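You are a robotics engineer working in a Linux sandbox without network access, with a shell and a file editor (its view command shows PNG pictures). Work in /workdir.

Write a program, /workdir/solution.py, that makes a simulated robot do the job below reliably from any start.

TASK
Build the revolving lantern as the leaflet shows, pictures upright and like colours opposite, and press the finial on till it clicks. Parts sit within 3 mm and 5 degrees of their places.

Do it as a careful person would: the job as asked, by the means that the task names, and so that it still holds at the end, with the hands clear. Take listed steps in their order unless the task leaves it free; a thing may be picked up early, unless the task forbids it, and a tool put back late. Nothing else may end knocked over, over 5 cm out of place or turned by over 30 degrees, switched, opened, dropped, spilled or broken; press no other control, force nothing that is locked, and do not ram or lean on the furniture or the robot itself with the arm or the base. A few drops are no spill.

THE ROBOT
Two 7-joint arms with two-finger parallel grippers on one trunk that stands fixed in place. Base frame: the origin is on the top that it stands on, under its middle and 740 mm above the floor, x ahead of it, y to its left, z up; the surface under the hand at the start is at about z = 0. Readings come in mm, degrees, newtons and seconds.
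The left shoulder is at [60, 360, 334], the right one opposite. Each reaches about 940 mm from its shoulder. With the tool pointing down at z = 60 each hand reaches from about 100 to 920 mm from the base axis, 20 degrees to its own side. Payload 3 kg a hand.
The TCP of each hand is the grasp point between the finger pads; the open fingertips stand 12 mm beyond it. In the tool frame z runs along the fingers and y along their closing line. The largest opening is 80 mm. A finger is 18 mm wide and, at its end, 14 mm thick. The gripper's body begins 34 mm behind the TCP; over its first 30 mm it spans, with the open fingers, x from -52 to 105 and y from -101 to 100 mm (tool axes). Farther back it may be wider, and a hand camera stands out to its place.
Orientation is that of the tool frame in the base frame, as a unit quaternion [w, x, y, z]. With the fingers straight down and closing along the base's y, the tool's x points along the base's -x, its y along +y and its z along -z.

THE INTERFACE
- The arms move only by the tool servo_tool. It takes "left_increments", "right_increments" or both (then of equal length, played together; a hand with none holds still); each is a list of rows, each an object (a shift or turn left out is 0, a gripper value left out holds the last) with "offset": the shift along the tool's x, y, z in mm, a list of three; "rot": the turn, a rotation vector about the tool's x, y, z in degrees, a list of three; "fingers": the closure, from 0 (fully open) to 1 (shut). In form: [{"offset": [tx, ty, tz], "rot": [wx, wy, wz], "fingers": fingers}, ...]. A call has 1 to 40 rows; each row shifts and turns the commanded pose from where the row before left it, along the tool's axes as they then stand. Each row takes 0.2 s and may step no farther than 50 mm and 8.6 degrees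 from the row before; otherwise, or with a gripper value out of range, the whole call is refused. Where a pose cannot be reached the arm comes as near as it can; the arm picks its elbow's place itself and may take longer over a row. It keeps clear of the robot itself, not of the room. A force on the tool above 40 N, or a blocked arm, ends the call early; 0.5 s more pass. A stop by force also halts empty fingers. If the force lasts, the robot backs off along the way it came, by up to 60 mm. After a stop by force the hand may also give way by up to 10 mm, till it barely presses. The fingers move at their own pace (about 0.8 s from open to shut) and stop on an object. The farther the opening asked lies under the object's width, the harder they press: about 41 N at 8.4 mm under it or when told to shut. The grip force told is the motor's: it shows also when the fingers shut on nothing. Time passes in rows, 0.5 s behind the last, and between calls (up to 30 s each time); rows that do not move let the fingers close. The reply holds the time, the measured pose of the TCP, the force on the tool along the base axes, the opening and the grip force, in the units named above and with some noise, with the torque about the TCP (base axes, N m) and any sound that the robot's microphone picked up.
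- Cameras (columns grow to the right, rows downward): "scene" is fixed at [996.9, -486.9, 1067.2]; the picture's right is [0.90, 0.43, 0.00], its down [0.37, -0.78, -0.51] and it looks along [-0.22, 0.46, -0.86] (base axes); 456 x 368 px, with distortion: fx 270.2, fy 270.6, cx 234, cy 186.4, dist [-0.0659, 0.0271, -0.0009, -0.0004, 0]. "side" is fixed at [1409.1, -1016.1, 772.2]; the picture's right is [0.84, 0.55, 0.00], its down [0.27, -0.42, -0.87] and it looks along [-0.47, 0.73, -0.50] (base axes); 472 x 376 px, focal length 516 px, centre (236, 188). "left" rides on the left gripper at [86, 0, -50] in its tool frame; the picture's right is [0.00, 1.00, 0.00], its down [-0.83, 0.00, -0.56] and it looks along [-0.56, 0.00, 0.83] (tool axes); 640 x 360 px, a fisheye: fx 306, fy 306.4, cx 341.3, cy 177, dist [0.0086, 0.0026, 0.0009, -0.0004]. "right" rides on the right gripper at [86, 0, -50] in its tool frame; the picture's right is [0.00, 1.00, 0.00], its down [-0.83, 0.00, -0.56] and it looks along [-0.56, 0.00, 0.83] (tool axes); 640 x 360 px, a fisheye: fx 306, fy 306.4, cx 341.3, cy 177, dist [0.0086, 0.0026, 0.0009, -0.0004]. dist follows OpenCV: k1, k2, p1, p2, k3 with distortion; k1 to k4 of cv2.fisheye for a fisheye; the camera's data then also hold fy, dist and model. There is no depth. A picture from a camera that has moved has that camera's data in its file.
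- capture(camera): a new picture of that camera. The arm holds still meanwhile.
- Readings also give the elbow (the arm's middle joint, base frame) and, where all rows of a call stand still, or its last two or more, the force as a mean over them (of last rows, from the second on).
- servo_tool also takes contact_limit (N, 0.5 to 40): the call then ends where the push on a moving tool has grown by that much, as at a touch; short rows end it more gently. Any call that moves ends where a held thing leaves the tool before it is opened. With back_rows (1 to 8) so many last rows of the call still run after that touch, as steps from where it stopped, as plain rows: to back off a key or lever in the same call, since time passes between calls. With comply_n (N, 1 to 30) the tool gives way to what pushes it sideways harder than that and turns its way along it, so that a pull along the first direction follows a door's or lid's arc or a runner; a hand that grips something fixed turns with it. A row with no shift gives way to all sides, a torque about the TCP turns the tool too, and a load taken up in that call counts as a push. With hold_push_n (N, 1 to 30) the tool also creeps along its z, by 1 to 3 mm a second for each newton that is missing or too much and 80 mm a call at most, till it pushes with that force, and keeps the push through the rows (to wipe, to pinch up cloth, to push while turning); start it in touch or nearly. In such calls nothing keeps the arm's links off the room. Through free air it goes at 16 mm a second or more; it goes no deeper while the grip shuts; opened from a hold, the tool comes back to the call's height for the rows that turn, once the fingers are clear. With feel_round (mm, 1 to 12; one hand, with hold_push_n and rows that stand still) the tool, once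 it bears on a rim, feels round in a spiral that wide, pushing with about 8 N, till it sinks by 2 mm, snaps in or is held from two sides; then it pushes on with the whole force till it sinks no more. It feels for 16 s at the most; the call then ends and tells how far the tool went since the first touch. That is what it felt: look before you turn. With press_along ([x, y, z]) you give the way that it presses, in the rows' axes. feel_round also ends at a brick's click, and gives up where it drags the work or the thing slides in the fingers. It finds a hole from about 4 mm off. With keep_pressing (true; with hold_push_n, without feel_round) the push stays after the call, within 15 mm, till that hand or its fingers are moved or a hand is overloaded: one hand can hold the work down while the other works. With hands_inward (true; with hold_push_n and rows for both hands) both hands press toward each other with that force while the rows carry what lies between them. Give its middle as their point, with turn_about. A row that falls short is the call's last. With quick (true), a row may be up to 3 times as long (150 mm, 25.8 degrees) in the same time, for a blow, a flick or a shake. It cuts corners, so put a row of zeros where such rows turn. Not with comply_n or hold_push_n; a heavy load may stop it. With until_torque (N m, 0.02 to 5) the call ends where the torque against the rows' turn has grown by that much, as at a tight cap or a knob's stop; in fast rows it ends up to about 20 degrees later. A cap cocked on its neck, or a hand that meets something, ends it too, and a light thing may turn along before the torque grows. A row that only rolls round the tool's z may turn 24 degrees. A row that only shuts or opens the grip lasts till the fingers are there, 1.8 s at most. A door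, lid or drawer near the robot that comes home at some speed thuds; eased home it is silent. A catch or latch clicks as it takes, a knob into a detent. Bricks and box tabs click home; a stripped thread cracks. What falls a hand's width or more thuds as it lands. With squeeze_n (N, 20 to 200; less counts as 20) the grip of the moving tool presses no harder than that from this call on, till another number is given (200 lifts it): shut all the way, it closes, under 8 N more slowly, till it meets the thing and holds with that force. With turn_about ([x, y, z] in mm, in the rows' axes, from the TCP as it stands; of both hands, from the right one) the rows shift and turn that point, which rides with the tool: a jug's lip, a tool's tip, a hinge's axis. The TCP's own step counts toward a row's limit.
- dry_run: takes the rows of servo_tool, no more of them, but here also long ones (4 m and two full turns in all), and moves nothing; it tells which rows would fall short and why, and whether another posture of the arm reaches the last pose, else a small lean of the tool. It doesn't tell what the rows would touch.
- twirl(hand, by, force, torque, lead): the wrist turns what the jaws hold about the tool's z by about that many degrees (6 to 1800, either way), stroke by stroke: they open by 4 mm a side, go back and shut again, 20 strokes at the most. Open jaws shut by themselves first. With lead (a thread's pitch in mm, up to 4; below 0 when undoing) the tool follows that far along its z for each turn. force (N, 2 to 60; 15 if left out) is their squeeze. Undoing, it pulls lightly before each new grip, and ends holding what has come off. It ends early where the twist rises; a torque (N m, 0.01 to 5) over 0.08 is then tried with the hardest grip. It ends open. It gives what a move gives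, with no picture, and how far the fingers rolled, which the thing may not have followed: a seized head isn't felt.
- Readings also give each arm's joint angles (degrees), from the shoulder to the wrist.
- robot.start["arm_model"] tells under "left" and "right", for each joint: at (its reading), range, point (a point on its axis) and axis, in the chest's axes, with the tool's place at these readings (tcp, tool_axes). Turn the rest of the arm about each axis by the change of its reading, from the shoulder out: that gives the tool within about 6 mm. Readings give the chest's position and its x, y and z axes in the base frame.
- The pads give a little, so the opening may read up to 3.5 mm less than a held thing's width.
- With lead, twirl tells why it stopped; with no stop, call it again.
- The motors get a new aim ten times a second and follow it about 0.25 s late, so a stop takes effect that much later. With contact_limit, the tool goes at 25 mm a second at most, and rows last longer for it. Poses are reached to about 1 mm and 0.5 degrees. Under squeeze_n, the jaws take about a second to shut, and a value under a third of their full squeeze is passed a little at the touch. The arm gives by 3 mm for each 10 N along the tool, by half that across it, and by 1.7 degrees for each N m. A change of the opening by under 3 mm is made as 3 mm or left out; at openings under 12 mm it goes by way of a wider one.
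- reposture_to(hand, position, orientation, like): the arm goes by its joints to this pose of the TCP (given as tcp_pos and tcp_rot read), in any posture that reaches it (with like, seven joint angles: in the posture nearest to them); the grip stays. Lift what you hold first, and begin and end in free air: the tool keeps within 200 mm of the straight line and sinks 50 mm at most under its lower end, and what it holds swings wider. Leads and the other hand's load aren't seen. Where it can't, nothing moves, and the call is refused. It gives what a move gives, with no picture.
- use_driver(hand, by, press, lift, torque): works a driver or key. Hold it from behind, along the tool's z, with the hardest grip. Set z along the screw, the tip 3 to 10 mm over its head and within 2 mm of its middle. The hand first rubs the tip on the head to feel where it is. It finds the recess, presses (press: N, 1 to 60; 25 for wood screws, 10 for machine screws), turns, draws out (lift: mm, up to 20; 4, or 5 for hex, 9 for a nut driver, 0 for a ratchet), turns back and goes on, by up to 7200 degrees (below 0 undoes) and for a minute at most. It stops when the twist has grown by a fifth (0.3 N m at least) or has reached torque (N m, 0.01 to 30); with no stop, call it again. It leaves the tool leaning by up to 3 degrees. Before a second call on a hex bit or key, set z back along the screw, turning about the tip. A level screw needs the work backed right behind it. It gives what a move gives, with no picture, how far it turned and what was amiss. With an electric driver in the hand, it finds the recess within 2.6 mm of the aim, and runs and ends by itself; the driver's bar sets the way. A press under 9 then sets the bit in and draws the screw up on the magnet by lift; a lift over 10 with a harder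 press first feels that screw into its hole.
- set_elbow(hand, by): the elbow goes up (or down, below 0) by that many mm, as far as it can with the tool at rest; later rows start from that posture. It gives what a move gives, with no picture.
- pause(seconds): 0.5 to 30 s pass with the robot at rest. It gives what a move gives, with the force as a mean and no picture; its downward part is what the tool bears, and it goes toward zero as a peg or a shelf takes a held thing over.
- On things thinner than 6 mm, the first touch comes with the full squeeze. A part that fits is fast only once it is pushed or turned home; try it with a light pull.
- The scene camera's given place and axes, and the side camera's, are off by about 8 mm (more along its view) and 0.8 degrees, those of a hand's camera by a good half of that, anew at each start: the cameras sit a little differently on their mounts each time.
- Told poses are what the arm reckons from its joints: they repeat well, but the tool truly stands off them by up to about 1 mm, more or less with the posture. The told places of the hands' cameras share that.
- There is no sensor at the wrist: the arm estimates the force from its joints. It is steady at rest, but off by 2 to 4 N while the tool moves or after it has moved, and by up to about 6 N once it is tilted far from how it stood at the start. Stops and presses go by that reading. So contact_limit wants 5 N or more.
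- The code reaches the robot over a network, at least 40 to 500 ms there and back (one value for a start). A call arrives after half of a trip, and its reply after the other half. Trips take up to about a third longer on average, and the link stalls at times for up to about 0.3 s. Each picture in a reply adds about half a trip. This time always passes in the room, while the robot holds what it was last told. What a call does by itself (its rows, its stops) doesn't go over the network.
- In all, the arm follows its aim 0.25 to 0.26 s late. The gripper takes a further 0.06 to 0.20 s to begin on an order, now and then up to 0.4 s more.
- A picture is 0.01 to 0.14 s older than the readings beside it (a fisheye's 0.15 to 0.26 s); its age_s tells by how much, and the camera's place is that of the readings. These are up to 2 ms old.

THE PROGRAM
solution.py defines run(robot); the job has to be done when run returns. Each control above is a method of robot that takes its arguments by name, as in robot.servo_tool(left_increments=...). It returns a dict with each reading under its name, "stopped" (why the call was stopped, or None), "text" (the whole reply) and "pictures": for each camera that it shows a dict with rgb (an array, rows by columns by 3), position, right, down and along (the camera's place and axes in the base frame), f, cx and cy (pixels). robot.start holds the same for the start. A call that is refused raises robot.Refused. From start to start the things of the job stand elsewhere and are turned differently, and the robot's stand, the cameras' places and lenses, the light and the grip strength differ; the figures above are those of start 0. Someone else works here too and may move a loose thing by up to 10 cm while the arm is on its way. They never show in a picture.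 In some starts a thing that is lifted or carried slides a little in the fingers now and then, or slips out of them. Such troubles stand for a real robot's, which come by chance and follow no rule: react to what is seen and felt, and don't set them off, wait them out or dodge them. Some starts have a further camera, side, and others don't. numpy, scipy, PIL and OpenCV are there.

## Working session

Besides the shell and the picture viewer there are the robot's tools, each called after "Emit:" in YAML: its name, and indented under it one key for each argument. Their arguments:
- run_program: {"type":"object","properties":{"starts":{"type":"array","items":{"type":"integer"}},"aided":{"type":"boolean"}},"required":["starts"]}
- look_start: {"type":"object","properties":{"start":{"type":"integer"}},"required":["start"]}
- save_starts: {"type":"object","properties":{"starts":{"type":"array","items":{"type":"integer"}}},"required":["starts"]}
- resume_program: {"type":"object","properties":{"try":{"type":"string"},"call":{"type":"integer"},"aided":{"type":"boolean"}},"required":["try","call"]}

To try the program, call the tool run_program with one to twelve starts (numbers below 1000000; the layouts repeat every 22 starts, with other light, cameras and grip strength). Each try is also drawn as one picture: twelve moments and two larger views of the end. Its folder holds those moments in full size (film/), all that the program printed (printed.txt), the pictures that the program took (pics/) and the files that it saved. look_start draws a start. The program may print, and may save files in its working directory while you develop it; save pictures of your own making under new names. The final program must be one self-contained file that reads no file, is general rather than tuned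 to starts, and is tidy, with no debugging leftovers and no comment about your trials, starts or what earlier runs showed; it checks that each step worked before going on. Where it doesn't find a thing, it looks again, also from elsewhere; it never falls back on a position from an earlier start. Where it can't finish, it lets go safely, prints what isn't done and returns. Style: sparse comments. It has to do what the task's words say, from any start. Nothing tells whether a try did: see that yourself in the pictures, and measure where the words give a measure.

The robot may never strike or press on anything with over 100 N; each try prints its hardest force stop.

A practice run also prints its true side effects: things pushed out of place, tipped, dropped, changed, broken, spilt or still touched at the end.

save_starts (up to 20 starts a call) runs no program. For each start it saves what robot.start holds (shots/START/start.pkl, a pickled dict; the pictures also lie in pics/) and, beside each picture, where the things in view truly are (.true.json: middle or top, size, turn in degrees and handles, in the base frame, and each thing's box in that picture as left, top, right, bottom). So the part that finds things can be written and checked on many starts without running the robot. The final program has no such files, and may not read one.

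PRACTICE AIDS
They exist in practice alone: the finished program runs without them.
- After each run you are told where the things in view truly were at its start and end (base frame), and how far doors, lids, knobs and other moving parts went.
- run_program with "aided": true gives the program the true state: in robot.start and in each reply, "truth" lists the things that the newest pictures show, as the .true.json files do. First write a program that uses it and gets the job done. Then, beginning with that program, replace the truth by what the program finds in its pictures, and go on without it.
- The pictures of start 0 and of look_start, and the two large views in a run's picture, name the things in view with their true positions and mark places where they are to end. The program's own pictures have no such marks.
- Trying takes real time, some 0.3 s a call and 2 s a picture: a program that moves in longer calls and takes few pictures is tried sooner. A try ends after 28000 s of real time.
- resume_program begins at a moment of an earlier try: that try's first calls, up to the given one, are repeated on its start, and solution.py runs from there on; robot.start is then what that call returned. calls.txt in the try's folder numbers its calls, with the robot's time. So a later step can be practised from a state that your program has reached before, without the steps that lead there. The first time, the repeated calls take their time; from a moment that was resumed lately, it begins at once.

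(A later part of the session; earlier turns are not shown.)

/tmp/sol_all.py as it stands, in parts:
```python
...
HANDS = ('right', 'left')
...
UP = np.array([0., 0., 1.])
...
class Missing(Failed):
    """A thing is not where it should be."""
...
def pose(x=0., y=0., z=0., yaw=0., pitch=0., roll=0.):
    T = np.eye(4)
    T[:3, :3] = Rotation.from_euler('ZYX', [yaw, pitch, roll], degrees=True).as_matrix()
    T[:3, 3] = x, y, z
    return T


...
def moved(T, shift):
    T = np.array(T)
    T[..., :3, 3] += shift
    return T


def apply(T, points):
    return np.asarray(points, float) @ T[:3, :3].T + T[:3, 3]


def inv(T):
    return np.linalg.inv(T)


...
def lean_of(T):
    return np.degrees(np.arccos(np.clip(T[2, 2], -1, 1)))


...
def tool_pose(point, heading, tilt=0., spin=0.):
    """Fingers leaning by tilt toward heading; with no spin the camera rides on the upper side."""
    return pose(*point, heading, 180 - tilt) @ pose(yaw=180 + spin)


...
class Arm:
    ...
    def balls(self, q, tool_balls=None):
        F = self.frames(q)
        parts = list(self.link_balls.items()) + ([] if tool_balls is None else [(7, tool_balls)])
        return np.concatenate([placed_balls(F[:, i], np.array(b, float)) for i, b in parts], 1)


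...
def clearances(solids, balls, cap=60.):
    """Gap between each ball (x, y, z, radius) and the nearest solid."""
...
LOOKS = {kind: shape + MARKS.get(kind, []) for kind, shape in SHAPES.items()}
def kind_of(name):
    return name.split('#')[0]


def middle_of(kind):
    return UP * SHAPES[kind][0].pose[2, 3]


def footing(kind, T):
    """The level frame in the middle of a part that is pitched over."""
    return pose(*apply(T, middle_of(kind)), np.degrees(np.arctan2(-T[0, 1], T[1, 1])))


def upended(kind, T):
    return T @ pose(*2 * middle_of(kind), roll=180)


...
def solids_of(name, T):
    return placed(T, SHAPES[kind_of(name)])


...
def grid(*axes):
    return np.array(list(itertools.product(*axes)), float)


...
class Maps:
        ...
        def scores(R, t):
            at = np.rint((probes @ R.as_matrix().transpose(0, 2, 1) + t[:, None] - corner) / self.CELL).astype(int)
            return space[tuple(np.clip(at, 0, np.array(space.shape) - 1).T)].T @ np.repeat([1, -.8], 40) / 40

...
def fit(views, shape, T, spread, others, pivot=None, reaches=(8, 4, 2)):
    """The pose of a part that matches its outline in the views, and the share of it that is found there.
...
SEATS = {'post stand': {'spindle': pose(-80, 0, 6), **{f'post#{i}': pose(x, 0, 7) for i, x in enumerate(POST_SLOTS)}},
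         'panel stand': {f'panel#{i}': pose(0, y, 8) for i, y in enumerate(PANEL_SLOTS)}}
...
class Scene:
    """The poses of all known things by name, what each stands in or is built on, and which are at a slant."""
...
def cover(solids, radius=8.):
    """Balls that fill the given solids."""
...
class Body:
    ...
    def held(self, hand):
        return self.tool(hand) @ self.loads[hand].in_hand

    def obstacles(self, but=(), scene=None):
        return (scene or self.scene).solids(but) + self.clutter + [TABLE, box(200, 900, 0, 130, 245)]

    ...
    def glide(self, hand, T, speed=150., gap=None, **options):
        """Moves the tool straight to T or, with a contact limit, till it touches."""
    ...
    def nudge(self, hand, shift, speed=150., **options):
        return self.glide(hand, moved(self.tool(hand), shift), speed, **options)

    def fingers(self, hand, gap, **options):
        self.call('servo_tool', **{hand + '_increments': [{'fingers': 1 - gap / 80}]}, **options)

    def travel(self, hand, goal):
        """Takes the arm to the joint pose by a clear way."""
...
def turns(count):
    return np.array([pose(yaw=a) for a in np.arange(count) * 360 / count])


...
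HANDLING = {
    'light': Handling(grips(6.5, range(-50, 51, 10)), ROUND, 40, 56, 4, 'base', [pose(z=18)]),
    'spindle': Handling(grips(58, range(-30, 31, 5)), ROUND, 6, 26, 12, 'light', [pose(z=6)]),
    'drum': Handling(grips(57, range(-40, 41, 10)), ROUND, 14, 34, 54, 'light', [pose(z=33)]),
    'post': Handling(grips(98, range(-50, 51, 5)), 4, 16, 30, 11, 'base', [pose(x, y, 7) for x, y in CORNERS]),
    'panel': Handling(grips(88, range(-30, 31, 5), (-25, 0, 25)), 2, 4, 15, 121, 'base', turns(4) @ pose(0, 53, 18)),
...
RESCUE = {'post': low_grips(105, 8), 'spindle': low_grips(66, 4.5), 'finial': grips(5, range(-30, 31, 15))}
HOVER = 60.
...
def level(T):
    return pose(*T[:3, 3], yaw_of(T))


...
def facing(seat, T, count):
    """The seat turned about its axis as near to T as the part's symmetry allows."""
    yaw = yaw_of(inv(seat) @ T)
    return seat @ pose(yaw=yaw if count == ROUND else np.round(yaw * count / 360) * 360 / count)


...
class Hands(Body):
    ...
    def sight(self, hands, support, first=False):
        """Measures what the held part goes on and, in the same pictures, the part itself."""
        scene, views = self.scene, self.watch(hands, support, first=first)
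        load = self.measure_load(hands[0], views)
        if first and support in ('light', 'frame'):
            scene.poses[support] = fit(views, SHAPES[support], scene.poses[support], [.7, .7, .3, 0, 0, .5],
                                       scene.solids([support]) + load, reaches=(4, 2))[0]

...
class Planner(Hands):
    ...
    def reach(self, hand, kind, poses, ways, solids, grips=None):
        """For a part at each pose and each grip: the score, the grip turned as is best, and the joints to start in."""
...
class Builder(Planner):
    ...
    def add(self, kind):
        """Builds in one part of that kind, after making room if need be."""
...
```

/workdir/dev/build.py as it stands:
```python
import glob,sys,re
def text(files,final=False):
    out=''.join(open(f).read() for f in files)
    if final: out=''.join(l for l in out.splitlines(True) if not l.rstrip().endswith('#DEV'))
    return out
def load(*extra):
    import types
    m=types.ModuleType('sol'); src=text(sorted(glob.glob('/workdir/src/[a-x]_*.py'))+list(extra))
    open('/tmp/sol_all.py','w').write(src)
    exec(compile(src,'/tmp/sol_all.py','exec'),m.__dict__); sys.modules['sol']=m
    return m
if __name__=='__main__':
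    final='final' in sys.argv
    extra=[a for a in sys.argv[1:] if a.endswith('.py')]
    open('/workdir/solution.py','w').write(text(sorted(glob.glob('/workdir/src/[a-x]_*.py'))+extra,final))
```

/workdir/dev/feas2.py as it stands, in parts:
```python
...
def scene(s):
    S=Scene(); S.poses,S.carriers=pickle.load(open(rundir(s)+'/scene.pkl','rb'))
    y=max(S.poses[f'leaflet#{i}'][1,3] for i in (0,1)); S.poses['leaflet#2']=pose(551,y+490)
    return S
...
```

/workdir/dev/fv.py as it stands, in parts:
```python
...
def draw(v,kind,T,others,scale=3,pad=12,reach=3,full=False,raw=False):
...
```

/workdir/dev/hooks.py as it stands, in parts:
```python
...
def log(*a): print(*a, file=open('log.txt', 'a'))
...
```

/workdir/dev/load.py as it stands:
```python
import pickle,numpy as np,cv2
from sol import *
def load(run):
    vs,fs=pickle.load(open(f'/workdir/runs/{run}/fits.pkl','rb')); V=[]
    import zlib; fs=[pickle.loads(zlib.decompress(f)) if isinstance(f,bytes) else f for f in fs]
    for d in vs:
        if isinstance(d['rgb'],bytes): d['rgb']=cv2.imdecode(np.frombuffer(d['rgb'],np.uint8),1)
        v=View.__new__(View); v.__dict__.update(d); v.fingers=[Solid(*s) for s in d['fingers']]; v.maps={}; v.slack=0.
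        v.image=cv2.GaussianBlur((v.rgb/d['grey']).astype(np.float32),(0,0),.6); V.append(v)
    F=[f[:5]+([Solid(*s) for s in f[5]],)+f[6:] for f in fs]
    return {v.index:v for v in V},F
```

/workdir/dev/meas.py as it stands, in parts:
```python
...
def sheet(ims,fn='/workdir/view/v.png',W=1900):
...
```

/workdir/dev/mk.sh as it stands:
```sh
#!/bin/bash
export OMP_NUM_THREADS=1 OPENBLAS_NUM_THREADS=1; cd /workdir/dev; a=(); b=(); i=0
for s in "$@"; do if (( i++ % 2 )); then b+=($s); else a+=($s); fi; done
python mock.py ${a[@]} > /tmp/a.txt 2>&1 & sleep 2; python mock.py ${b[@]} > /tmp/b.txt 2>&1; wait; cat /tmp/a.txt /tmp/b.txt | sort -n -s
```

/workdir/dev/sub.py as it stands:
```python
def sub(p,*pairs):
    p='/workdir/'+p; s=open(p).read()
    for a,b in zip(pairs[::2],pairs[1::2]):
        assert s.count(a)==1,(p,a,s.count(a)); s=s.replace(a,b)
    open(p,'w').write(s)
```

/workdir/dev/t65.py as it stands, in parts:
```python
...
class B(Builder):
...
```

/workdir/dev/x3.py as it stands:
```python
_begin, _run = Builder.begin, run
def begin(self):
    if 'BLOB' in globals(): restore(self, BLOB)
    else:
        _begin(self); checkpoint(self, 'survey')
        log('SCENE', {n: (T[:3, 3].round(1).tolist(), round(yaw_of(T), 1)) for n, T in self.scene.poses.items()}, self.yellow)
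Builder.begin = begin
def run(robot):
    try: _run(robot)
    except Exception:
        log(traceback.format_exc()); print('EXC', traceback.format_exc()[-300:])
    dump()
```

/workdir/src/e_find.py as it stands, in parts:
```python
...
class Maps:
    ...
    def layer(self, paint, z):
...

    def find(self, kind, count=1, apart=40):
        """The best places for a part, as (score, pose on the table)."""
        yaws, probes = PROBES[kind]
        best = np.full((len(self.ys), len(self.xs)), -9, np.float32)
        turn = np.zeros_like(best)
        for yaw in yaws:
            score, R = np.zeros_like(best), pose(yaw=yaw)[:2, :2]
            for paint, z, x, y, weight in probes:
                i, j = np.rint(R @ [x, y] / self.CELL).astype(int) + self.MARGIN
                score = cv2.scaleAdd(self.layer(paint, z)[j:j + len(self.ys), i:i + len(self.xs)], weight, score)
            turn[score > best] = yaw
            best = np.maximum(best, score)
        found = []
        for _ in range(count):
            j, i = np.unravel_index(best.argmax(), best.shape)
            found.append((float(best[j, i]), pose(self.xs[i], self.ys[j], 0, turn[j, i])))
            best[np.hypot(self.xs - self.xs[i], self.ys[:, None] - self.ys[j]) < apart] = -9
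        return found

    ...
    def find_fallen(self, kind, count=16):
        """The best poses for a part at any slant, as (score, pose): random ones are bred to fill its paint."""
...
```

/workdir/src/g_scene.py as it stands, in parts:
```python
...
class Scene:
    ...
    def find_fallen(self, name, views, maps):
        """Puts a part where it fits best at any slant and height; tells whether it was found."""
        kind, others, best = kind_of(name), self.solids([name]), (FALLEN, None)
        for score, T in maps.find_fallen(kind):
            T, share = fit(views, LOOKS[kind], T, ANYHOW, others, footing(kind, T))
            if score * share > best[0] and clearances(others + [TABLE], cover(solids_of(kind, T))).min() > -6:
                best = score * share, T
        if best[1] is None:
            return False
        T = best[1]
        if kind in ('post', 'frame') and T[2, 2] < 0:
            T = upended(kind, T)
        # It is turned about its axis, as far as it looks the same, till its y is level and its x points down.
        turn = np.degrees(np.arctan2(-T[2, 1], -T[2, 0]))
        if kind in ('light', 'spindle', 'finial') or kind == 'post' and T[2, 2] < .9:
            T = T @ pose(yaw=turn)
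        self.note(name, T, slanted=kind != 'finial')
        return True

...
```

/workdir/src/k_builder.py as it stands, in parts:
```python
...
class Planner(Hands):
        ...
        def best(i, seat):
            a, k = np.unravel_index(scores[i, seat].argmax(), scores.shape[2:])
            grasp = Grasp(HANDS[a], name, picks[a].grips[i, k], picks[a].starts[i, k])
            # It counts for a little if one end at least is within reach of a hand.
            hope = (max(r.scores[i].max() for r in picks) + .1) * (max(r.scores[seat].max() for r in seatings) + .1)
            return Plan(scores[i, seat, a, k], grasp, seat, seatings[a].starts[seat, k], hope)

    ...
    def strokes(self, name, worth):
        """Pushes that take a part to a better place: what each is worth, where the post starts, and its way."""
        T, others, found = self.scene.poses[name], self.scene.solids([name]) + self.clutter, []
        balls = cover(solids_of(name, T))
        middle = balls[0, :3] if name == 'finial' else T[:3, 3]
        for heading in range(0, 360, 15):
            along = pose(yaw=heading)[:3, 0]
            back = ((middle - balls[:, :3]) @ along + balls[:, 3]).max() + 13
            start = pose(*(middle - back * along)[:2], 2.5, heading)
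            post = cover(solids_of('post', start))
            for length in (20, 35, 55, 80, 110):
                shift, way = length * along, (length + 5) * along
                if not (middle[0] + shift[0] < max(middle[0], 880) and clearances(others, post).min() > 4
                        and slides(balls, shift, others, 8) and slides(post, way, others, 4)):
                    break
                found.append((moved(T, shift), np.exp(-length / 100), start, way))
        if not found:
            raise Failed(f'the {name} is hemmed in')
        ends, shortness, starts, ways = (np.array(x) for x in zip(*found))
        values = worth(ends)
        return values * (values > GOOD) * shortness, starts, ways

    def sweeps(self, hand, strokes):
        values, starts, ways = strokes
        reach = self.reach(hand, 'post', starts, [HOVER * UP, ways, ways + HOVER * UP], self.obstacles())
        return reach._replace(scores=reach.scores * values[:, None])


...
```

View /workdir/view/v.png

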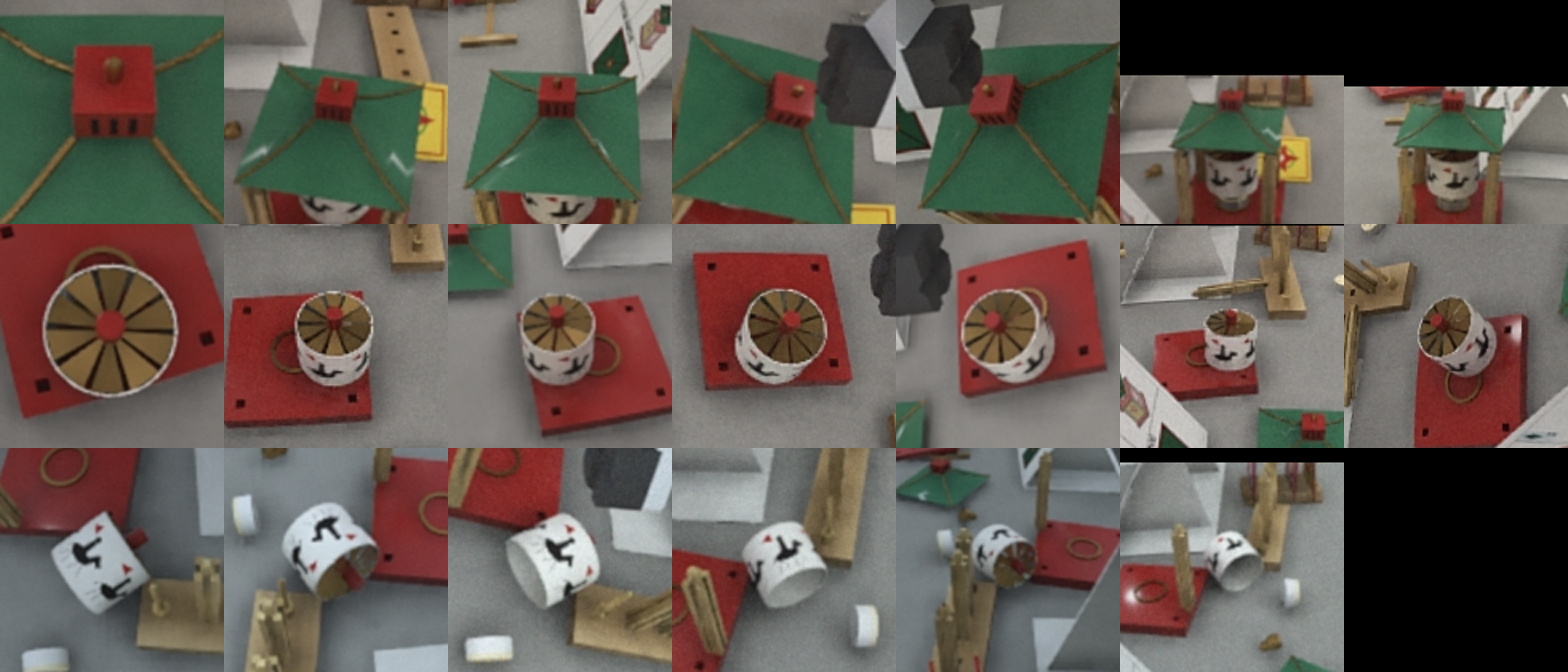

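```bash
cd /workdir/dev; cat > t67.py <<'EOF'
from t65 import *
for r,name,P,C,cl in pickle.load(open('/tmp/lying.pkl','rb')):
    sc=Scene(); sc.poses,sc.carriers=P,C; b=B(sc,[],dict(clutter=cl)); kind=kind_of(name); h=HANDLING[kind]; T=P[name]
    solids=b.obstacles([name]); rad=8 if kind=='post' else 4.5
    print(r,name,apply(T,middle_of(kind)).round(),T[:3,2].round(2),'room',clearances(sc.solids([name])+b.clutter,cover(solids_of(name,T))).min().round())
    for z in ((15,30,45,66,87,102,117) if kind=='post' else (20,35,50,62,74)):
        G=np.array([tool_pose((rad-1.5-12*np.sin(np.radians(t))-9*abs(np.cos(np.radians(t))),0,z),0,t,s) for t,s in grid(range(40,141,10),(0,180))])
        S=np.max([b.reach(hand,kind,[T],[HOVER*UP],solids,G).scores[0].reshape(-1,2).max(1) for hand in HANDS],0)
        print('    ',z,(S*9.9).astype(int))
EOF
python t67.py
```

```text
057_start17 spindle [646. 165.   6.] [ 0.69  0.73 -0.01] room -2.0
     20 [0 0 0 0 0 0 0 0 0 0 0]
     35 [0 0 0 0 0 0 0 0 0 0 0]
     50 [0 0 0 0 0 0 0 0 0 0 0]
     62 [0 0 0 0 0 0 0 0 0 0 0]
     74 [0 0 0 0 0 0 0 0 0 0 0]
057_start20 spindle [630. 148.   9.] [-0.68  0.73 -0.03] room -0.0
     20 [0 0 0 0 0 0 0 0 0 0 0]
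     35 [0 0 0 0 0 0 0 0 0 0 0]
     50 [0 0 0 0 0 0 0 0 0 0 0]
     62 [0 0 0 0 0 0 0 0 0 0 0]
     74 [0 0 0 0 0 0 0 0 0 0 0]
/057_start4 spindle [694. 184.   6.] [ 0.06  0.97 -0.21] room 11.0
     20 [0 0 0 0 0 0 0 0 0 0 0]
     35 [0 0 0 0 0 0 0 0 0 0 0]
     50 [0 0 0 0 0 0 0 0 0 0 0]
     62 [0 0 0 0 0 0 0 0 0 0 0]
     74 [0 0 0 0 0 0 0 0 0 0 0]
/057_start6 spindle [555. 205.   4.] [-0.79  0.61 -0.08] room -5.0
     20 [0 0 0 0 0 0 0 0 0 0 0]
     35 [0 0 0 0 0 0 0 0 0 0 0]
     50 [0 0 0 0 0 0 0 0 0 0 0]
     62 [0 0 0 0 0 0 0 0 0 0 0]
     74 [0 0 0 0 0 0 0 0 0 0 0]
058_start12 post#2 [650. 136.  19.] [-0.13  0.97  0.21] room 14.0
     15 [0 0 0 0 0 7 9 8 0 0 0]
     30 [0 0 0 0 0 0 0 8 0 0 0]
     45 [0 0 0 0 0 0 0 0 0 0 0]
     66 [0 0 0 0 0 0 0 0 0 0 0]
     87 [0 0 0 0 0 0 0 0 0 0 0]
     102 [0 0 0 0 0 0 0 0 0 0 0]
     117 [0 0 0 0 0 0 0 0 0 0 0]
058_start12 post#3 [643. 134.  21.] [-0.22  0.96  0.16] room 14.0
     15 [0 0 0 0 0 0 8 9 3 0 0]
     30 [0 0 0 0 0 0 0 1 7 0 0]
     45 [0 0 0 0 0 0 0 0 0 0 0]
     66 [0 0 0 0 0 0 0 0 0 0 0]
     87 [0 0 0 0 0 0 0 0 0 0 0]
     102 [0 0 0 0 0 0 0 0 0 0 0]
     117 [0 0 0 0 0 0 0 0 0 0 0]
058_start20 post#3 [657. 175.  23.] [ 0.55 -0.82  0.17] room 3.0
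     15 [0 0 0 0 0 0 0 0 0 0 0]
     30 [0 0 0 0 0 0 0 0 0 0 0]
     45 [0 0 0 0 0 0 0 0 0 0 0]
     66 [0 0 0 0 0 0 0 0 0 0 0]
     87 [0 0 0 0 0 0 0 0 0 0 0]
     102 [0 0 0 0 0 0 0 0 0 0 0]
     117 [0 0 0 0 0 0 0 0 0 0 0]
058_start20 post#1 [652. 245.  11.] [1.   0.06 0.  ] room -1.0
     15 [0 0 0 0 0 0 0 0 0 0 0]
     30 [0 0 0 0 0 0 0 0 0 0 0]
     45 [0 0 0 0 0 0 0 0 0 0 0]
     66 [0 0 0 0 0 0 0 0 0 0 0]
     87 [0 0 0 0 0 0 0 0 0 0 0]
     102 [0 0 0 0 0 0 0 0 0 0 0]
     117 [0 0 0 0 0 0 0 0 0 0 0]
/058_start4 post#3 [670. -76.  10.] [-0.25  0.97  0.02] room 9.0
     15 [8 9 9 9 9 9 9 8 7 0 0]
     30 [6 9 9 9 9 9 9 8 8 5 0]
     45 [0 7 9 9 9 9 9 9 8 8 5]
     66 [0 2 9 9 9 9 9 9 8 8 6]
     87 [0 0 9 9 9 9 9 9 8 8 7]
     102 [0 0 0 0 0 0 0 0 0 0 0]
     117 [0 0 0 0 0 0 0 0 0 0 0]
/058_start6 post#1 [679. 276.   7.] [ 0.09 -1.    0.02] room 9.0
     15 [0 0 0 0 0 0 0 0 0 0 0]
     30 [0 0 0 0 0 0 0 0 0 0 0]
     45 [0 0 0 0 0 0 0 0 0 0 0]
     66 [0 0 0 0 0 0 0 0 0 0 0]
     87 [0 0 0 0 0 0 0 0 0 0 0]
     102 [0 0 0 0 0 0 0 0 0 0 0]
     117 [0 0 0 0 0 0 0 0 0 0 0]
/058_start6 post#0 [679. 276.   8.] [-0.09  1.    0.  ] room 9.0
     15 [0 0 0 0 0 0 0 0 0 0 0]
     30 [0 0 0 0 0 0 0 0 0 0 0]
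     45 [0 0 0 0 0 0 0 0 0 0 0]
     66 [0 0 0 0 0 0 0 0 0 0 0]
     87 [0 0 0 0 0 0 0 0 0 0 0]
     102 [0 0 0 0 0 0 0 0 0 0 0]
     117 [0 0 0 0 0 0 0 0 0 0 0]
```

```bash
cd /workdir/dev; cat > /tmp/ed3.py <<'EOF'
from sub import sub
sub('src/e_find.py','''    def find(self, kind, count=1, apart=40):
        """The best places for a part, as (score, pose on the table)."""''','''    def find(self, kind, count=1, floor=0, apart=40):
        """The best places for a part that stands upright at a height, as (score, pose)."""''',
"self.layer(paint, z)[j:j","self.layer(paint, floor + z)[j:j",
"pose(self.xs[i], self.ys[j], 0, turn[j, i])","pose(self.xs[i], self.ys[j], floor, turn[j, i])")
sub('src/g_scene.py',"""        for score, T in maps.find_fallen(kind):
""","""        perched = [found for floor in (20, 136) if kind in ('drum', 'roof', 'frame') for found in maps.find(kind, 1, floor)]
        for score, T in maps.find_fallen(kind) + perched:
""")
sub('src/k_builder.py',"middle = balls[0, :3] if name == 'finial' else T[:3, 3]","middle = apply(T, middle_of(kind_of(name)))")
EOF
PYTHONPATH=. python /tmp/ed3.py
cat > t67.py <<'EOF'
from t65 import *
for r,name,P,C,cl in pickle.load(open('/tmp/lying.pkl','rb')):
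    sc=Scene(); sc.poses,sc.carriers=P,C; b=B(sc,[],dict(clutter=cl)); kind=kind_of(name); h=HANDLING[kind]; T=P[name]
    solids=b.obstacles([name]); holds=turns(h.turns)@RESCUE[kind][:,None]
    def worth(poses):
        poses=np.array(poses)
        return np.max([b.reach(hand,kind,p,[HOVER*UP],solids,holds).scores.max(1) for hand in HANDS for p in ([poses,upended(kind,poses)] if kind=='post' else [poses])],0)
    try:
        st=b.strokes(name,worth); best=[]
        for hand in HANDS:
            s=b.sweeps(hand,st).scores; i=s.max(1).argmax(); best.append((s.max().round(2),st[2][i].round()))
        print(r,name,worth([T]),len(st[0]),(st[0]>0).sum(),best,flush=True)
    except Failed as e: print(r,name,e)
EOF
export OMP_NUM_THREADS=1 OPENBLAS_NUM_THREADS=1; (timeout 560 python t67.py > /tmp/a.txt 2>&1 &  sleep 3; timeout 550 python t65.py drum,roof,frame > /tmp/b.txt 2>&1; wait); cat /tmp/a.txt /tmp/b.txt
```

```text
057_start17 spindle [0.] 9 0 [(np.float64(0.0), array([24.,  6.,  0.])), (np.float64(0.0), array([24.,  6.,  0.]))]
057_start20 spindle [0.] 33 1 [(np.float64(0.1), array([-60., -60.,   0.])), (np.float64(0.13), array([-60., -60.,   0.]))]
/057_start4 spindle [0.] 7 0 [(np.float64(0.0), array([ 0., 25.,  0.])), (np.float64(0.0), array([ 0., 25.,  0.]))]
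/057_start6 spindle [0.] 10 0 [(np.float64(0.0), array([25.,  0.,  0.])), (np.float64(0.0), array([25.,  0.,  0.]))]
058_start12 post#2 [0.93] 36 23 [(np.float64(0.75), array([-25.,   0.,   0.])), (np.float64(0.75), array([-25.,   0.,   0.]))]
058_start12 post#3 [0.69] 33 23 [(np.float64(0.75), array([-25.,   0.,   0.])), (np.float64(0.75), array([-24.,   6.,   0.]))]
058_start20 post#3 [0.] 4 0 [(np.float64(0.0), array([ 0., 25.,  0.])), (np.float64(0.0), array([ 0., 25.,  0.]))]
058_start20 post#1 [0.] 5 0 [(np.float64(0.0), array([-22., -13.,   0.])), (np.float64(0.0), array([-22., -13.,   0.]))]
/058_start4 post#3 [0.96] 13 13 [(np.float64(0.76), array([ 6., 24.,  0.])), (np.float64(0.76), array([ -0., -25.,   0.]))]
/058_start6 post#1 [0.] 9 1 [(np.float64(0.0), array([ 0., 25.,  0.])), (np.float64(0.4), array([ -0., -85.,   0.]))]
/058_start6 post#0 [0.] 8 1 [(np.float64(0.0), array([ 0., 25.,  0.])), (np.float64(0.41), array([ -0., -85.,   0.]))]
/056_start1 roof [([808.0, -165.0, 31.0], 0)] 1s n3 err 26 lean 0 None False plan 0.89
/056_start1 frame [([827.0, -409.0, 15.0], 6)] 1s n3 err 3 lean 7 None False plan 0.91
056_start11 roof [([701.0, -5.0, 162.0], 0)] 23s n7 err 26 lean 1 None True plan 0.93
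056_start11 frame [([764.0, -87.0, 20.0], 8)] 28s n7 err 1 lean 9 None True plan 0.23
056_start15 roof [([784.0, -193.0, 31.0], 0)] 1s n3 err 26 lean 0 None False plan 0.93
056_start15 frame [([726.0, -257.0, 36.0], 19)] 2s n3 err 2 lean 18 None False plan 0.85
/056_start9 frame [([745.0, -28.0, 80.0], 54)] 17s n7 Lost('the frame is nowhere to be seen')
/057_start2 drum [([871.0, 46.0, 36.0], 0)] 1s n3 err 9 lean 0 None False plan 0.48
058_start12 drum [([670.0, -20.0, 56.0], 4)] 15s n7 err 9 lean 4 None True plan 0.93
058_start20 drum [([842.0, 92.0, 36.0], 0)] 1s n3 err 9 lean 0 None False plan 0.83
/058_start4 drum [([685.0, 43.0, 38.0], 83)] 16s n7 Lost('the drum is nowhere to be seen')
/058_start6 drum [([735.0, 128.0, 36.0], 0)] 1s n3 err 9 lean 0 None False plan 0.90
```

```bash
cd /workdir; cat dev/lg.sh; grep -n "JOB drum" runs/060_start117/log.txt; awk '/JOB drum/{f=1} f' runs/060_start117/log.txt | grep -v "repos\|ROUTE" | cut -c1-200 | sed -n '20,90p'
```

```text
#!/bin/bash
# short log: no pauses/repos/plain servos
sed -n "${2:-1,\$}p" /workdir/runs/$1/log.txt | grep -v -E "\] (pause|repos)|^  view|servo .  p" | sed -e 's/the force on the tool changed.*//' -e "s/'contact_limit'/cl/" | cut -c1-190
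510:JOB drum right 0 0.59 tilt 40
610:JOB drum right 0 0.93 tilt 0
  fit 189 drum v[50, 51] share 0.00 d[ 0.75 -0.01 -0.63  0.    1.5  -0.  ] at [586.62 -97.22 114.04] yaw 97.9 lean 1.6
  fit 190 drum v[50, 51] share 0.01 d[-0.1   0.    0.17 -0.   -0.38  0.  ] at [584.04 -93.92 117.93] yaw 97.9 lean 0.3
  fit 191 drum v[50, 51] share 0.01 d[-0.06  0.01  0.17 -0.   -0.21  0.  ] at [584.22 -94.18 121.91] yaw 97.9 lean 0.2
  fit 192 drum v[50, 51] share 0.34 d[-5.36  0.04 -7.41  0.01 -0.8  -0.  ] at [584.22 -94.17 135.13] yaw 97.9 lean 0.7
  fit 193 drum v[50, 51] share 0.37 d[-3.11  0.04 -4.23  0.   -0.71 -0.  ] at [584.13 -94.07 135.25] yaw 97.9 lean 0.6
  fit 194 drum v[50, 51] share 0.39 d[-0.88  0.04 -1.02  0.   -0.66 -0.  ] at [583.97 -93.88 135.35] yaw 97.9 lean 0.6
  fit 195 drum v[50, 51] share 0.39 d[ 1.41  0.02  2.14 -0.   -0.56  0.  ] at [583.9  -93.79 135.46] yaw 97.9 lean 0.5
  fit 196 drum v[50, 51] share 0.15 d[ 0.53 -0.01  1.17  0.   -0.15 -0.  ] at [584.21 -94.13 140.77] yaw 97.9 lean 0.1
  fit 197 drum v[50, 51] share 0.01 d[ 0.36 -0.01  0.89  0.   -0.04 -0.  ] at [584.31 -94.26 145.09] yaw 97.9 lean 0.1
  fit 198 light v[50, 51] share 0.75 d[ 0.14  0.04 -0.02 -0.    0.    0.  ] at [584.3  -93.65  18.31] yaw 113.1 lean 0.0
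  [275 415.7] servo r  p[584.2 -93.8 186.4] F[ 0.9 -0.4  2.1] M[-0.04 -0.05  0.38] g13.2  
  [276 416.7] pause r  p[584.3 -94.  186.4] F[ 1.  -0.1  2. ] M[-0.07 -0.04  0.39] g13.2  
  view 52 right
  view 53 left
  fit 199 lantern v[52, 53] share 0.91 d[-0.15 -0.19 -0.04  0.02 -0.    0.05] at [584.18 -93.9    0.28] yaw 7.7 lean 0.0
  fit 200 lantern v[52, 53] share 0.89 d[-0.18 -0.26 -0.05  0.08 -0.01  0.04] at [584.16 -93.98   0.27] yaw 7.6 lean 0.1
  fit 201 lantern v[53] share 0.87 d[-0.09 -0.84 -0.77  0.03 -0.02 -0.  ] at [584.2  -94.75  -0.49] yaw 7.7 lean 0.0
  fit 202 drum v[52, 53] share 0.38 d[ 0.03  0.02 -0.19  0.   -0.09 -0.  ] at [584.07 -94.13 114.72] yaw 97.9 lean 0.3
  fit 203 drum v[52, 53] share 0.00 d[-1.08  0.01 -1.67 -0.    0.57  0.  ] at [584.8  -95.04  92.58] yaw 97.9 lean 0.4
  fit 204 drum v[52, 53] share 0.02 d[ 0.08 -0.   -0.39  0.    0.64 -0.  ] at [584.89 -95.14  94.85] yaw 97.9 lean 0.5
  fit 205 drum v[52, 53] share 0.01 d[ 2.01 -0.02  1.98  0.    0.2  -0.  ] at [584.43 -94.53  95.79] yaw 97.9 lean 0.1
  fit 206 drum v[52, 53] share 0.01 d[-0.07  0.02 -0.02 -0.   -0.01  0.  ] at [584.02 -94.06 102.66] yaw 97.9 lean 0.2
  fit 207 drum v[52, 53] share 0.56 d[-2.31  0.15 -7.95  0.01  0.08 -0.  ] at [586.1  -96.89 114.17] yaw 97.9 lean 0.1
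  fit 208 drum v[52, 53] share 0.53 d[ 0.05  0.13 -5.01  0.    0.53 -0.  ] at [586.42 -97.29 114.4 ] yaw 97.9 lean 0.4
  fit 209 drum v[52, 53] share 0.55 d[ 2.56  0.11 -2.02  0.    0.67 -0.  ] at [586.51 -97.39 114.5 ] yaw 97.9 lean 0.5
  fit 210 drum v[52, 53] share 0.55 d[ 5.09  0.09  1.01  0.    0.72 -0.  ] at [586.52 -97.4  114.56] yaw 97.9 lean 0.6
  fit 211 drum v[52, 53] share 0.52 d[ 7.65  0.06  4.04  0.01  0.74 -0.  ] at [586.52 -97.36 114.59] yaw 97.9 lean 0.6
  fit 212 drum v[52, 53] share 0.00 d[-0. -0. -0. -0. -0.  0.] at [584.07 -94.09 126.6 ] yaw 97.9 lean 0.2
  [279 419.7] servo r  p[581.7 -90.4 180.5] F[2.5 0.2 1.1] M[-0.12  0.16  0.43] g13.2  
  [280 424.3] servo r {'contact_limit': 7} p[582.9 -90.6 123.6] F[ 1.8 -0.4  4.4] M[-0.09  0.12  0.33] g13.2  
  [281 425.3] pause r  p[582.9 -90.7 123.6] F[ 1.6 -0.4  4.3] M[-0.1   0.09  0.33] g13.2  
  view 54 right
  view 55 left
  fit 213 lantern v[54, 55] share 0.89 d[ 0.17 -0.2   0.49  0.04 -0.05 -0.06] at [584.37 -94.07   0.77] yaw 7.6 lean 0.1
  fit 214 lantern v[54, 55] share 0.94 d[ 0.33 -0.46  0.84  0.06 -0.14 -0.12] at [584.56 -94.31   1.12] yaw 7.5 lean 0.2
  fit 215 lantern v[55] share 0.88 d[-0.03 -0.51 -1.05  0.02 -0.    0.  ] at [584.41 -94.58  -0.28] yaw 7.6 lean 0.1
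  fit 216 drum v[54, 55] share 0.68 d[-0.56  0.01 -0.05  0.01 -0.04 -0.01] at [584.62 -93.26  51.77] yaw 98.0 lean 0.0
  fit 217 drum v[54, 55] share 0.02 d[ 1.45 -0.02 -0.64  0.    2.74 -0.  ] at [588.68 -98.43  27.22] yaw 98.0 lean 2.8
  fit 218 drum v[54, 55] share 0.01 d[-0.18  0.   -0.32 -0.    0.42  0.  ] at [585.34 -94.2   31.76] yaw 98.0 lean 0.4
  fit 219 drum v[54, 55] share 0.03 d[-1.21  0.01 -2.21 -0.    2.79  0.  ] at [587.83 -97.4   38.12] yaw 98.0 lean 2.8
  fit 220 drum v[54, 55] share 0.05 d[-1.28 -0.04 -1.98 -0.    1.67  0.  ] at [586.62 -95.75  41.86] yaw 98.0 lean 1.7
  fit 221 drum v[54, 55] share 0.64 d[-5.77 -0.01 -6.06  0.01 -0.09 -0.01] at [584.52 -93.07  51.72] yaw 98.0 lean 0.1
  fit 222 drum v[54, 55] share 0.66 d[-3.31 -0.01 -3.05  0.01  0.   -0.01] at [584.56 -93.15  51.85] yaw 98.0 lean 0.0
  fit 223 drum v[54, 55] share 0.65 d[-0.85 -0.06 -0.04  0.01  0.05 -0.  ] at [584.6  -93.14  51.95] yaw 98.0 lean 0.1
  fit 224 drum v[54, 55] share 0.66 d[ 1.65 -0.08  2.97  0.    0.01 -0.  ] at [584.57 -93.07  52.05] yaw 98.0 lean 0.0
  fit 225 drum v[54, 55] share 0.64 d[ 4.12 -0.1   5.98 -0.   -0.01  0.  ] at [584.54 -93.02  52.15] yaw 98.0 lean 0.0
  fit 226 drum v[54, 55] share 0.06 d[-0.13  0.    0.59  0.    0.62 -0.  ] at [585.   -93.76  63.05] yaw 98.0 lean 0.6
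   SHORT drum 0.01483412697359654 [0.26 0.76]
  [284 428.1] servo r  p[581.9 -91.4 122.2] F[2.5 0.2 1.2] M[-0.01  0.28  0.39] g34.2  
  [285 429.5] servo r  p[582.5 -91.3 166.9] F[ 1.5 -0.5  0.4] M[0.   0.12 0.19] g34.2  
  [286 430.6] pause r  p[582.5 -91.  166.7] F[ 1.8 -0.6  0.3] M[0.02 0.15 0.18] g34.2  
  view 56 right
  view 57 left
  fit 227 lantern v[56, 57] share 0.89 d[ 0.22  0.12 -0.09  0.01 -0.01  0.01] at [584.57 -93.93   0.68] yaw 7.6 lean 0.0
  fit 228 lantern v[56, 57] share 0.88 d[ 0.22  0.23 -0.21  0.03  0.    0.01] at [584.56 -93.81   0.56] yaw 7.6 lean 0.0
  fit 229 lantern v[57] share 0.88 d[-0.28 -0.54 -0.91  0.02 -0.01  0.  ] at [584.37 -94.5   -0.23] yaw 7.6 lean 0.0
  fit 230 drum v[56, 57] share 0.15 d[ 0.03 -0.04  0.11 -0.01 -0.03 -0.  ] at [584.61 -93.86  51.78] yaw 98.0 lean 0.0
  fit 231 drum v[56, 57] share 0.32 d[-4.55 -3.94 -0.74 -5.62  8.38  0.  ] at [588.99 -97.71  51.92] yaw 97.6 lean 10.1
  fit 232 drum v[56, 57] share 0.20 d[ 1.21  1.   -1.26 -1.    2.98  0.  ] at [583.29 -92.59  55.41] yaw 98.0 lean 3.1
  fit 233 drum v[56, 57] share 0.18 d[ 3.53  1.97 -0.69  0.09  0.53  0.  ] at [582.14 -90.59  59.98] yaw 98.0 lean 0.5
  fit 234 drum v[56, 57] share 0.19 d[ 4.93  1.28 -2.75 -0.49 -0.8   0.  ] at [582.53 -89.38  61.92] yaw 98.0 lean 0.9
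   CHECK 0.32 [-4.4  -3.84  0.24] 10.093808409790235
TROUBLE the drum does not sit right
  [289 432.7] servo r  p[582.5 -91.  166.7] F[ 1.7 -0.7  0.2] M[0.03 0.14 0.18] g46.2  
  [290 434.7] servo r  p[583.  -91.5 217. ] F[ 1.5 -0.4  2.3] M[-0.16 -0.04  0.06] g46.2  
PLANS [('drum', 'r', 0, 0.93)]
JOB drum right 0 0.93 tilt 0
  [291 436.6] servo r  p[583.  -91.5 216.7] F[ 1.3 -0.3  2.1] M[-0.16 -0.04  0.06] g34.2  
  [295 443.7] pause r  p[580.8 -89.  180.1] F[ 0.4 -0.8  1.7] M[ 0.01 -0.1   0.01] g34.2  
  view 58 right
  fit 235 drum v[58] share 0.35 d[-2.07  0.59 -0.   -0.    0.   -0.  ] at [588.68 -99.83  52.16] yaw 97.6 lean 10.1
```

```bash
cd /workdir/dev; cat > t69.py <<'EOF'
from t65 import *
from fv import draw
from meas import sheet
V,F=load('060_start117'); f=F[231]; views=[V[i] for i in f[0]]; T=f[3]; others=f[5]; ims=[]
T,s=fit(views,LOOKS['drum'],T,[4,4,4,10,10,6],others,footing('drum',T),(8,8,4,2)); print(T[:3,3],lean_of(T),s,apply(T,[0,0,54]))
ims+=[draw(v,'drum',T,others,3,40) for v in views]
v=V[58]; X,s=fit([v],LOOKS['drum'],T,[4,4,.7,1.5,1.5,6],others,footing('drum',T)); print(X[:3,3],lean_of(X),s); ims.append(draw(v,'drum',X,others,2,40))
for k in (202,207,216):
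    f=F[k]; ims+=[draw(V[i],'drum',f[3],f[5],2 if i%2==0 else 3,30) for i in f[0]]
sheet(ims,W=1600)
EOF
python t69.py
```

```text
[ 593.94 -104.32   54.9 ] 17.768022349998255 0.5125664389485378 [583.44 -91.62 106.33]
[ 593.25 -105.3    54.63] 17.143751677357336 0.7690528879563012
```

View /workdir/view/v.png

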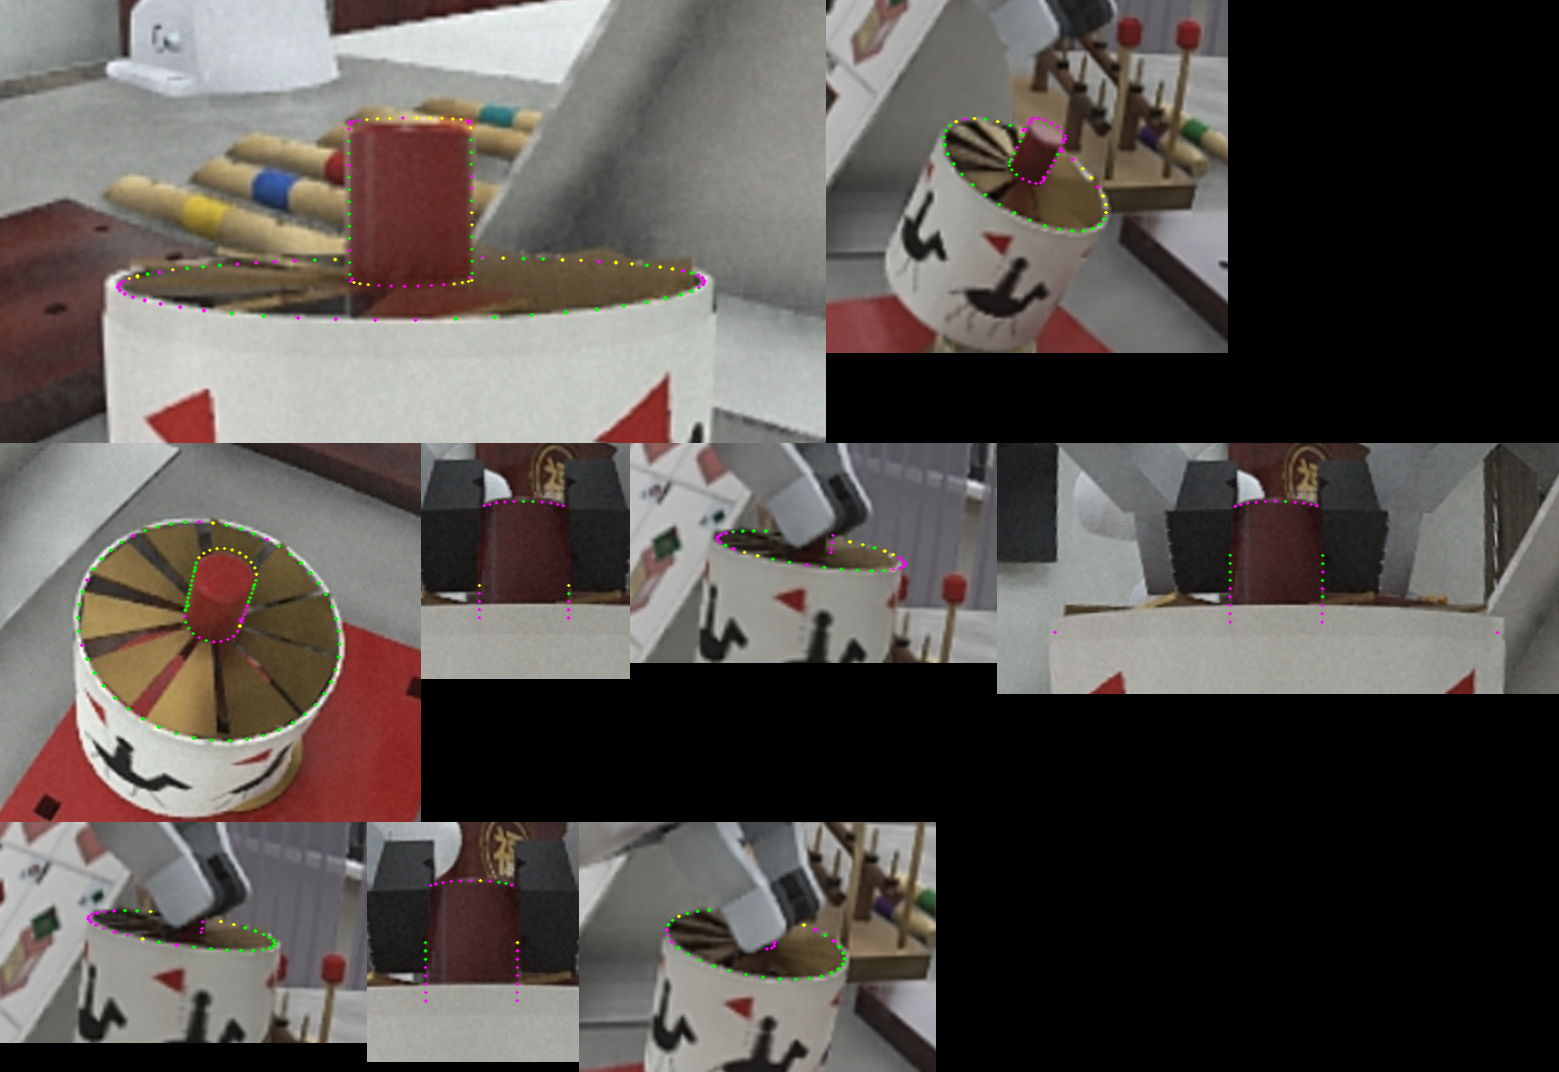

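```bash
cd /workdir/dev; cat > x10.py <<'EOF'
_insert = Hands.insert; DONE = set()
SETS = [('spindle', 'drum', 'post', 'finial'), ('light', 'post', 'frame', 'roof', 'finial')]
def insert(self, hand, support, seat):
    load = self.loads[hand]; kind = kind_of(load.name); st = self.robot.start
    seed = int(abs(st['left_tcp_pos'][0]) * 10 + abs(st['right_tcp_pos'][1]) * 10); rnd = np.random.default_rng(seed + len(DONE))
    if kind not in SETS[seed % 2] or kind in DONE or support in SEATS: return _insert(self, hand, support, seat)
    DONE.add(kind); log('NOTE TRICK', kind)
    if kind in ('post', 'spindle', 'light'):
        spots = grid(range(640, 841, 20), range(-400, 401, 20), [10], [0])
        room = clearances(self.scene.solids() + self.clutter, spots, 200); spots = spots[np.argsort(-room)[:6]]
        lean, z = (75, 21) if kind == 'light' else (30, 8)
        poses = np.array([pose(x, y, z, yaw, lean) @ pose(yaw=spin) @ (pose(z=-9) if kind == 'light' else pose(z=0)) for x, y, _, _ in spots for yaw in range(0, 360, 45) for spin in (0, 90, 180, 270)])
        poses = np.array([moved(T, -T[:3, 2] * [1, 1, 0] * (0 if kind == 'light' else 100)) for T in poses])
        r = self.reach(hand, kind, poses, [HOVER * UP], self.obstacles(), inv(load.in_hand)[None])
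        i = (r.scores[:, 0] * rnd.uniform(.5, 1, len(poses))).argmax()
        if not r.scores[i, 0]: log('NOTE TRICK impossible'); return _insert(self, hand, support, seat)
        self.travel(hand, r.starts[i, 0]); self.glide(hand, poses[i] @ inv(load.in_hand), 40, contact_limit=8)
    else:
        self.sight([hand], support, first=True); a = rnd.uniform(0, 6.28)
        d, up = {'drum': (5, 4), 'frame': (6, 12), 'roof': (16, 9), 'finial': (0, 3)}[kind]
        T = facing(level(self.scene.poses[support]) @ seat, self.held(hand), HANDLING[kind].turns)
        goal = moved(T @ inv(self.loads[hand].in_hand), [d * np.cos(a), d * np.sin(a), up])
        self.glide(hand, moved(goal, HANDLING[kind].entry * UP), 40); self.glide(hand, goal, 20, contact_limit=6)
    T = self.held(hand); self.fingers(hand, HANDLING[kind].opening + 10); self.nudge(hand, 60 * UP, 60)
    self.scene.poses[load.name], self.loads[hand] = T, None
    raise Missing(load.name, 'was dropped on purpose')
Hands.insert = insert
EOF
cd ..; cat dev/ev.sh; python dev/build.py dev/hooks.py dev/x3.py dev/x10.py; python - <<'EOF'
import pickle
for s in range(22):
    st=pickle.load(open(f'/workdir/shots/{s}/start.pkl','rb')); print(s,int(abs(st['left_tcp_pos'][0]) * 10 + abs(st['right_tcp_pos'][1]) * 10)%2,end='; ')
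EOF
cd dev; bash mk.sh 0 5
```

```text
#!/bin/bash
# events of runs, compact
for r in "$@"; do echo "#### $r"; python - "$r" <<'PY'
import sys,re
out=[]
for i,l in enumerate(open(f'/workdir/runs/{sys.argv[1]}/log.txt'),1):
    w=l.split()
    if not w: continue
    if w[0]=='JOB': out.append(f'\n{i}:{w[1]} {w[2][0]}{w[3]} s{w[4]} t{w[6]}')
    elif w[0]=='SHORT': out.append(f'S{float(w[2]):.1f}')
    elif w[0]=='CHECK': out.append('C'+w[1]+re.sub(r'\s+',' ',l[l.index('['):l.index(']')+1]))
    elif w[0]=='NOTE' and w[1] in('witness','refused'): out.append(w[1][0]+w[2])
    elif w[0]=='PUSHED': out.append(f'P{float(w[2]):.1f}')
    elif w[0] in('TROUBLE','DRAG','RAKE','STROKE','Traceback','NOTE'): out.append(f'<{i}:'+' '.join(w)[:75]+'>')
    elif w[0]=='ROUTE' and w[2]!='25': out.append(f'[m{w[2]}/{w[3]}]')
    elif w[0]=='carry': out.append(f'<{i}:carry>')
    elif 'EXTRA' in l and 'stopped in' not in l: out.append(f'<{i}:'+l.split('EXTRA')[1].strip()[:60]+'>')
print(' '.join(out))
PY
done
0 0; 1 0; 2 0; 3 1; 4 1; 5 0; 6 1; 7 0; 8 0; 9 1; 10 0; 11 1; 12 1; 13 0; 14 0; 15 0; 16 0; 17 0; 18 1; 19 0; 20 0; 21 1; 0 ok (7, 'NOTE deep [ 0.  0.') 62s <RAKE finial 0.05> <STROKE 0.15 [-57.96 -15.53 0. ]> w.4 F.92/.95 lil30:.56 w.37 F.93/.95 spl-15:.79 w.43 F.93/.95 drl0:.96 w.87 F.93/.95 pol0:.85 [m25/6] w.26 pol10:.89 [m25/4] [m25/4] w.41 pol0:.95 [m25/5] [m25/4] w.63 pol-5:.95 w.55 F.93/.95 <DRAG panel stand panel#1 left [39. 7. 0.] 0.037 0.0 0.95> <DRAG base post#2 right [39. 9. 0.] 0.237 0.056 0.96> F.92/.94 pal15:.58 w.42 pal10:.64 [m25/4] w.28 pal10:.89 [m25/4] w.34 pal5:.88 w.54 F.93/.95 frr0:.94 w.3 F.94/.96 ror0:.97 w.3 <cr[180.> fir65:.8 w.25
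5 ok (14, 'ROUTE left 25 2') 37s <RAKE finial 0.11> <STROKE 0.14 [-38.64 -10.35 0. ]> w.41 F.6/.0 <cr[150.> <cl[30.> lil-20:.52 w.66 F.94/.94 spr30:.83 w.4 F.98/.98 drl-10:.66 w.73 F.94/.94 pol-5:.91 w.54 por30:.8 w.37 pol-5:.88 w.66 pol5:.92 w.29 F.92/.92 pal15:.62 [m25/4] w.68 pal25:.77 w.39 pal0:.93 w.31 pal5:.91 w.43 F.93/.93 frr0:.88 w.24 F.97/.97 ror0:.96 w.26 fir65:.82 w.25
```

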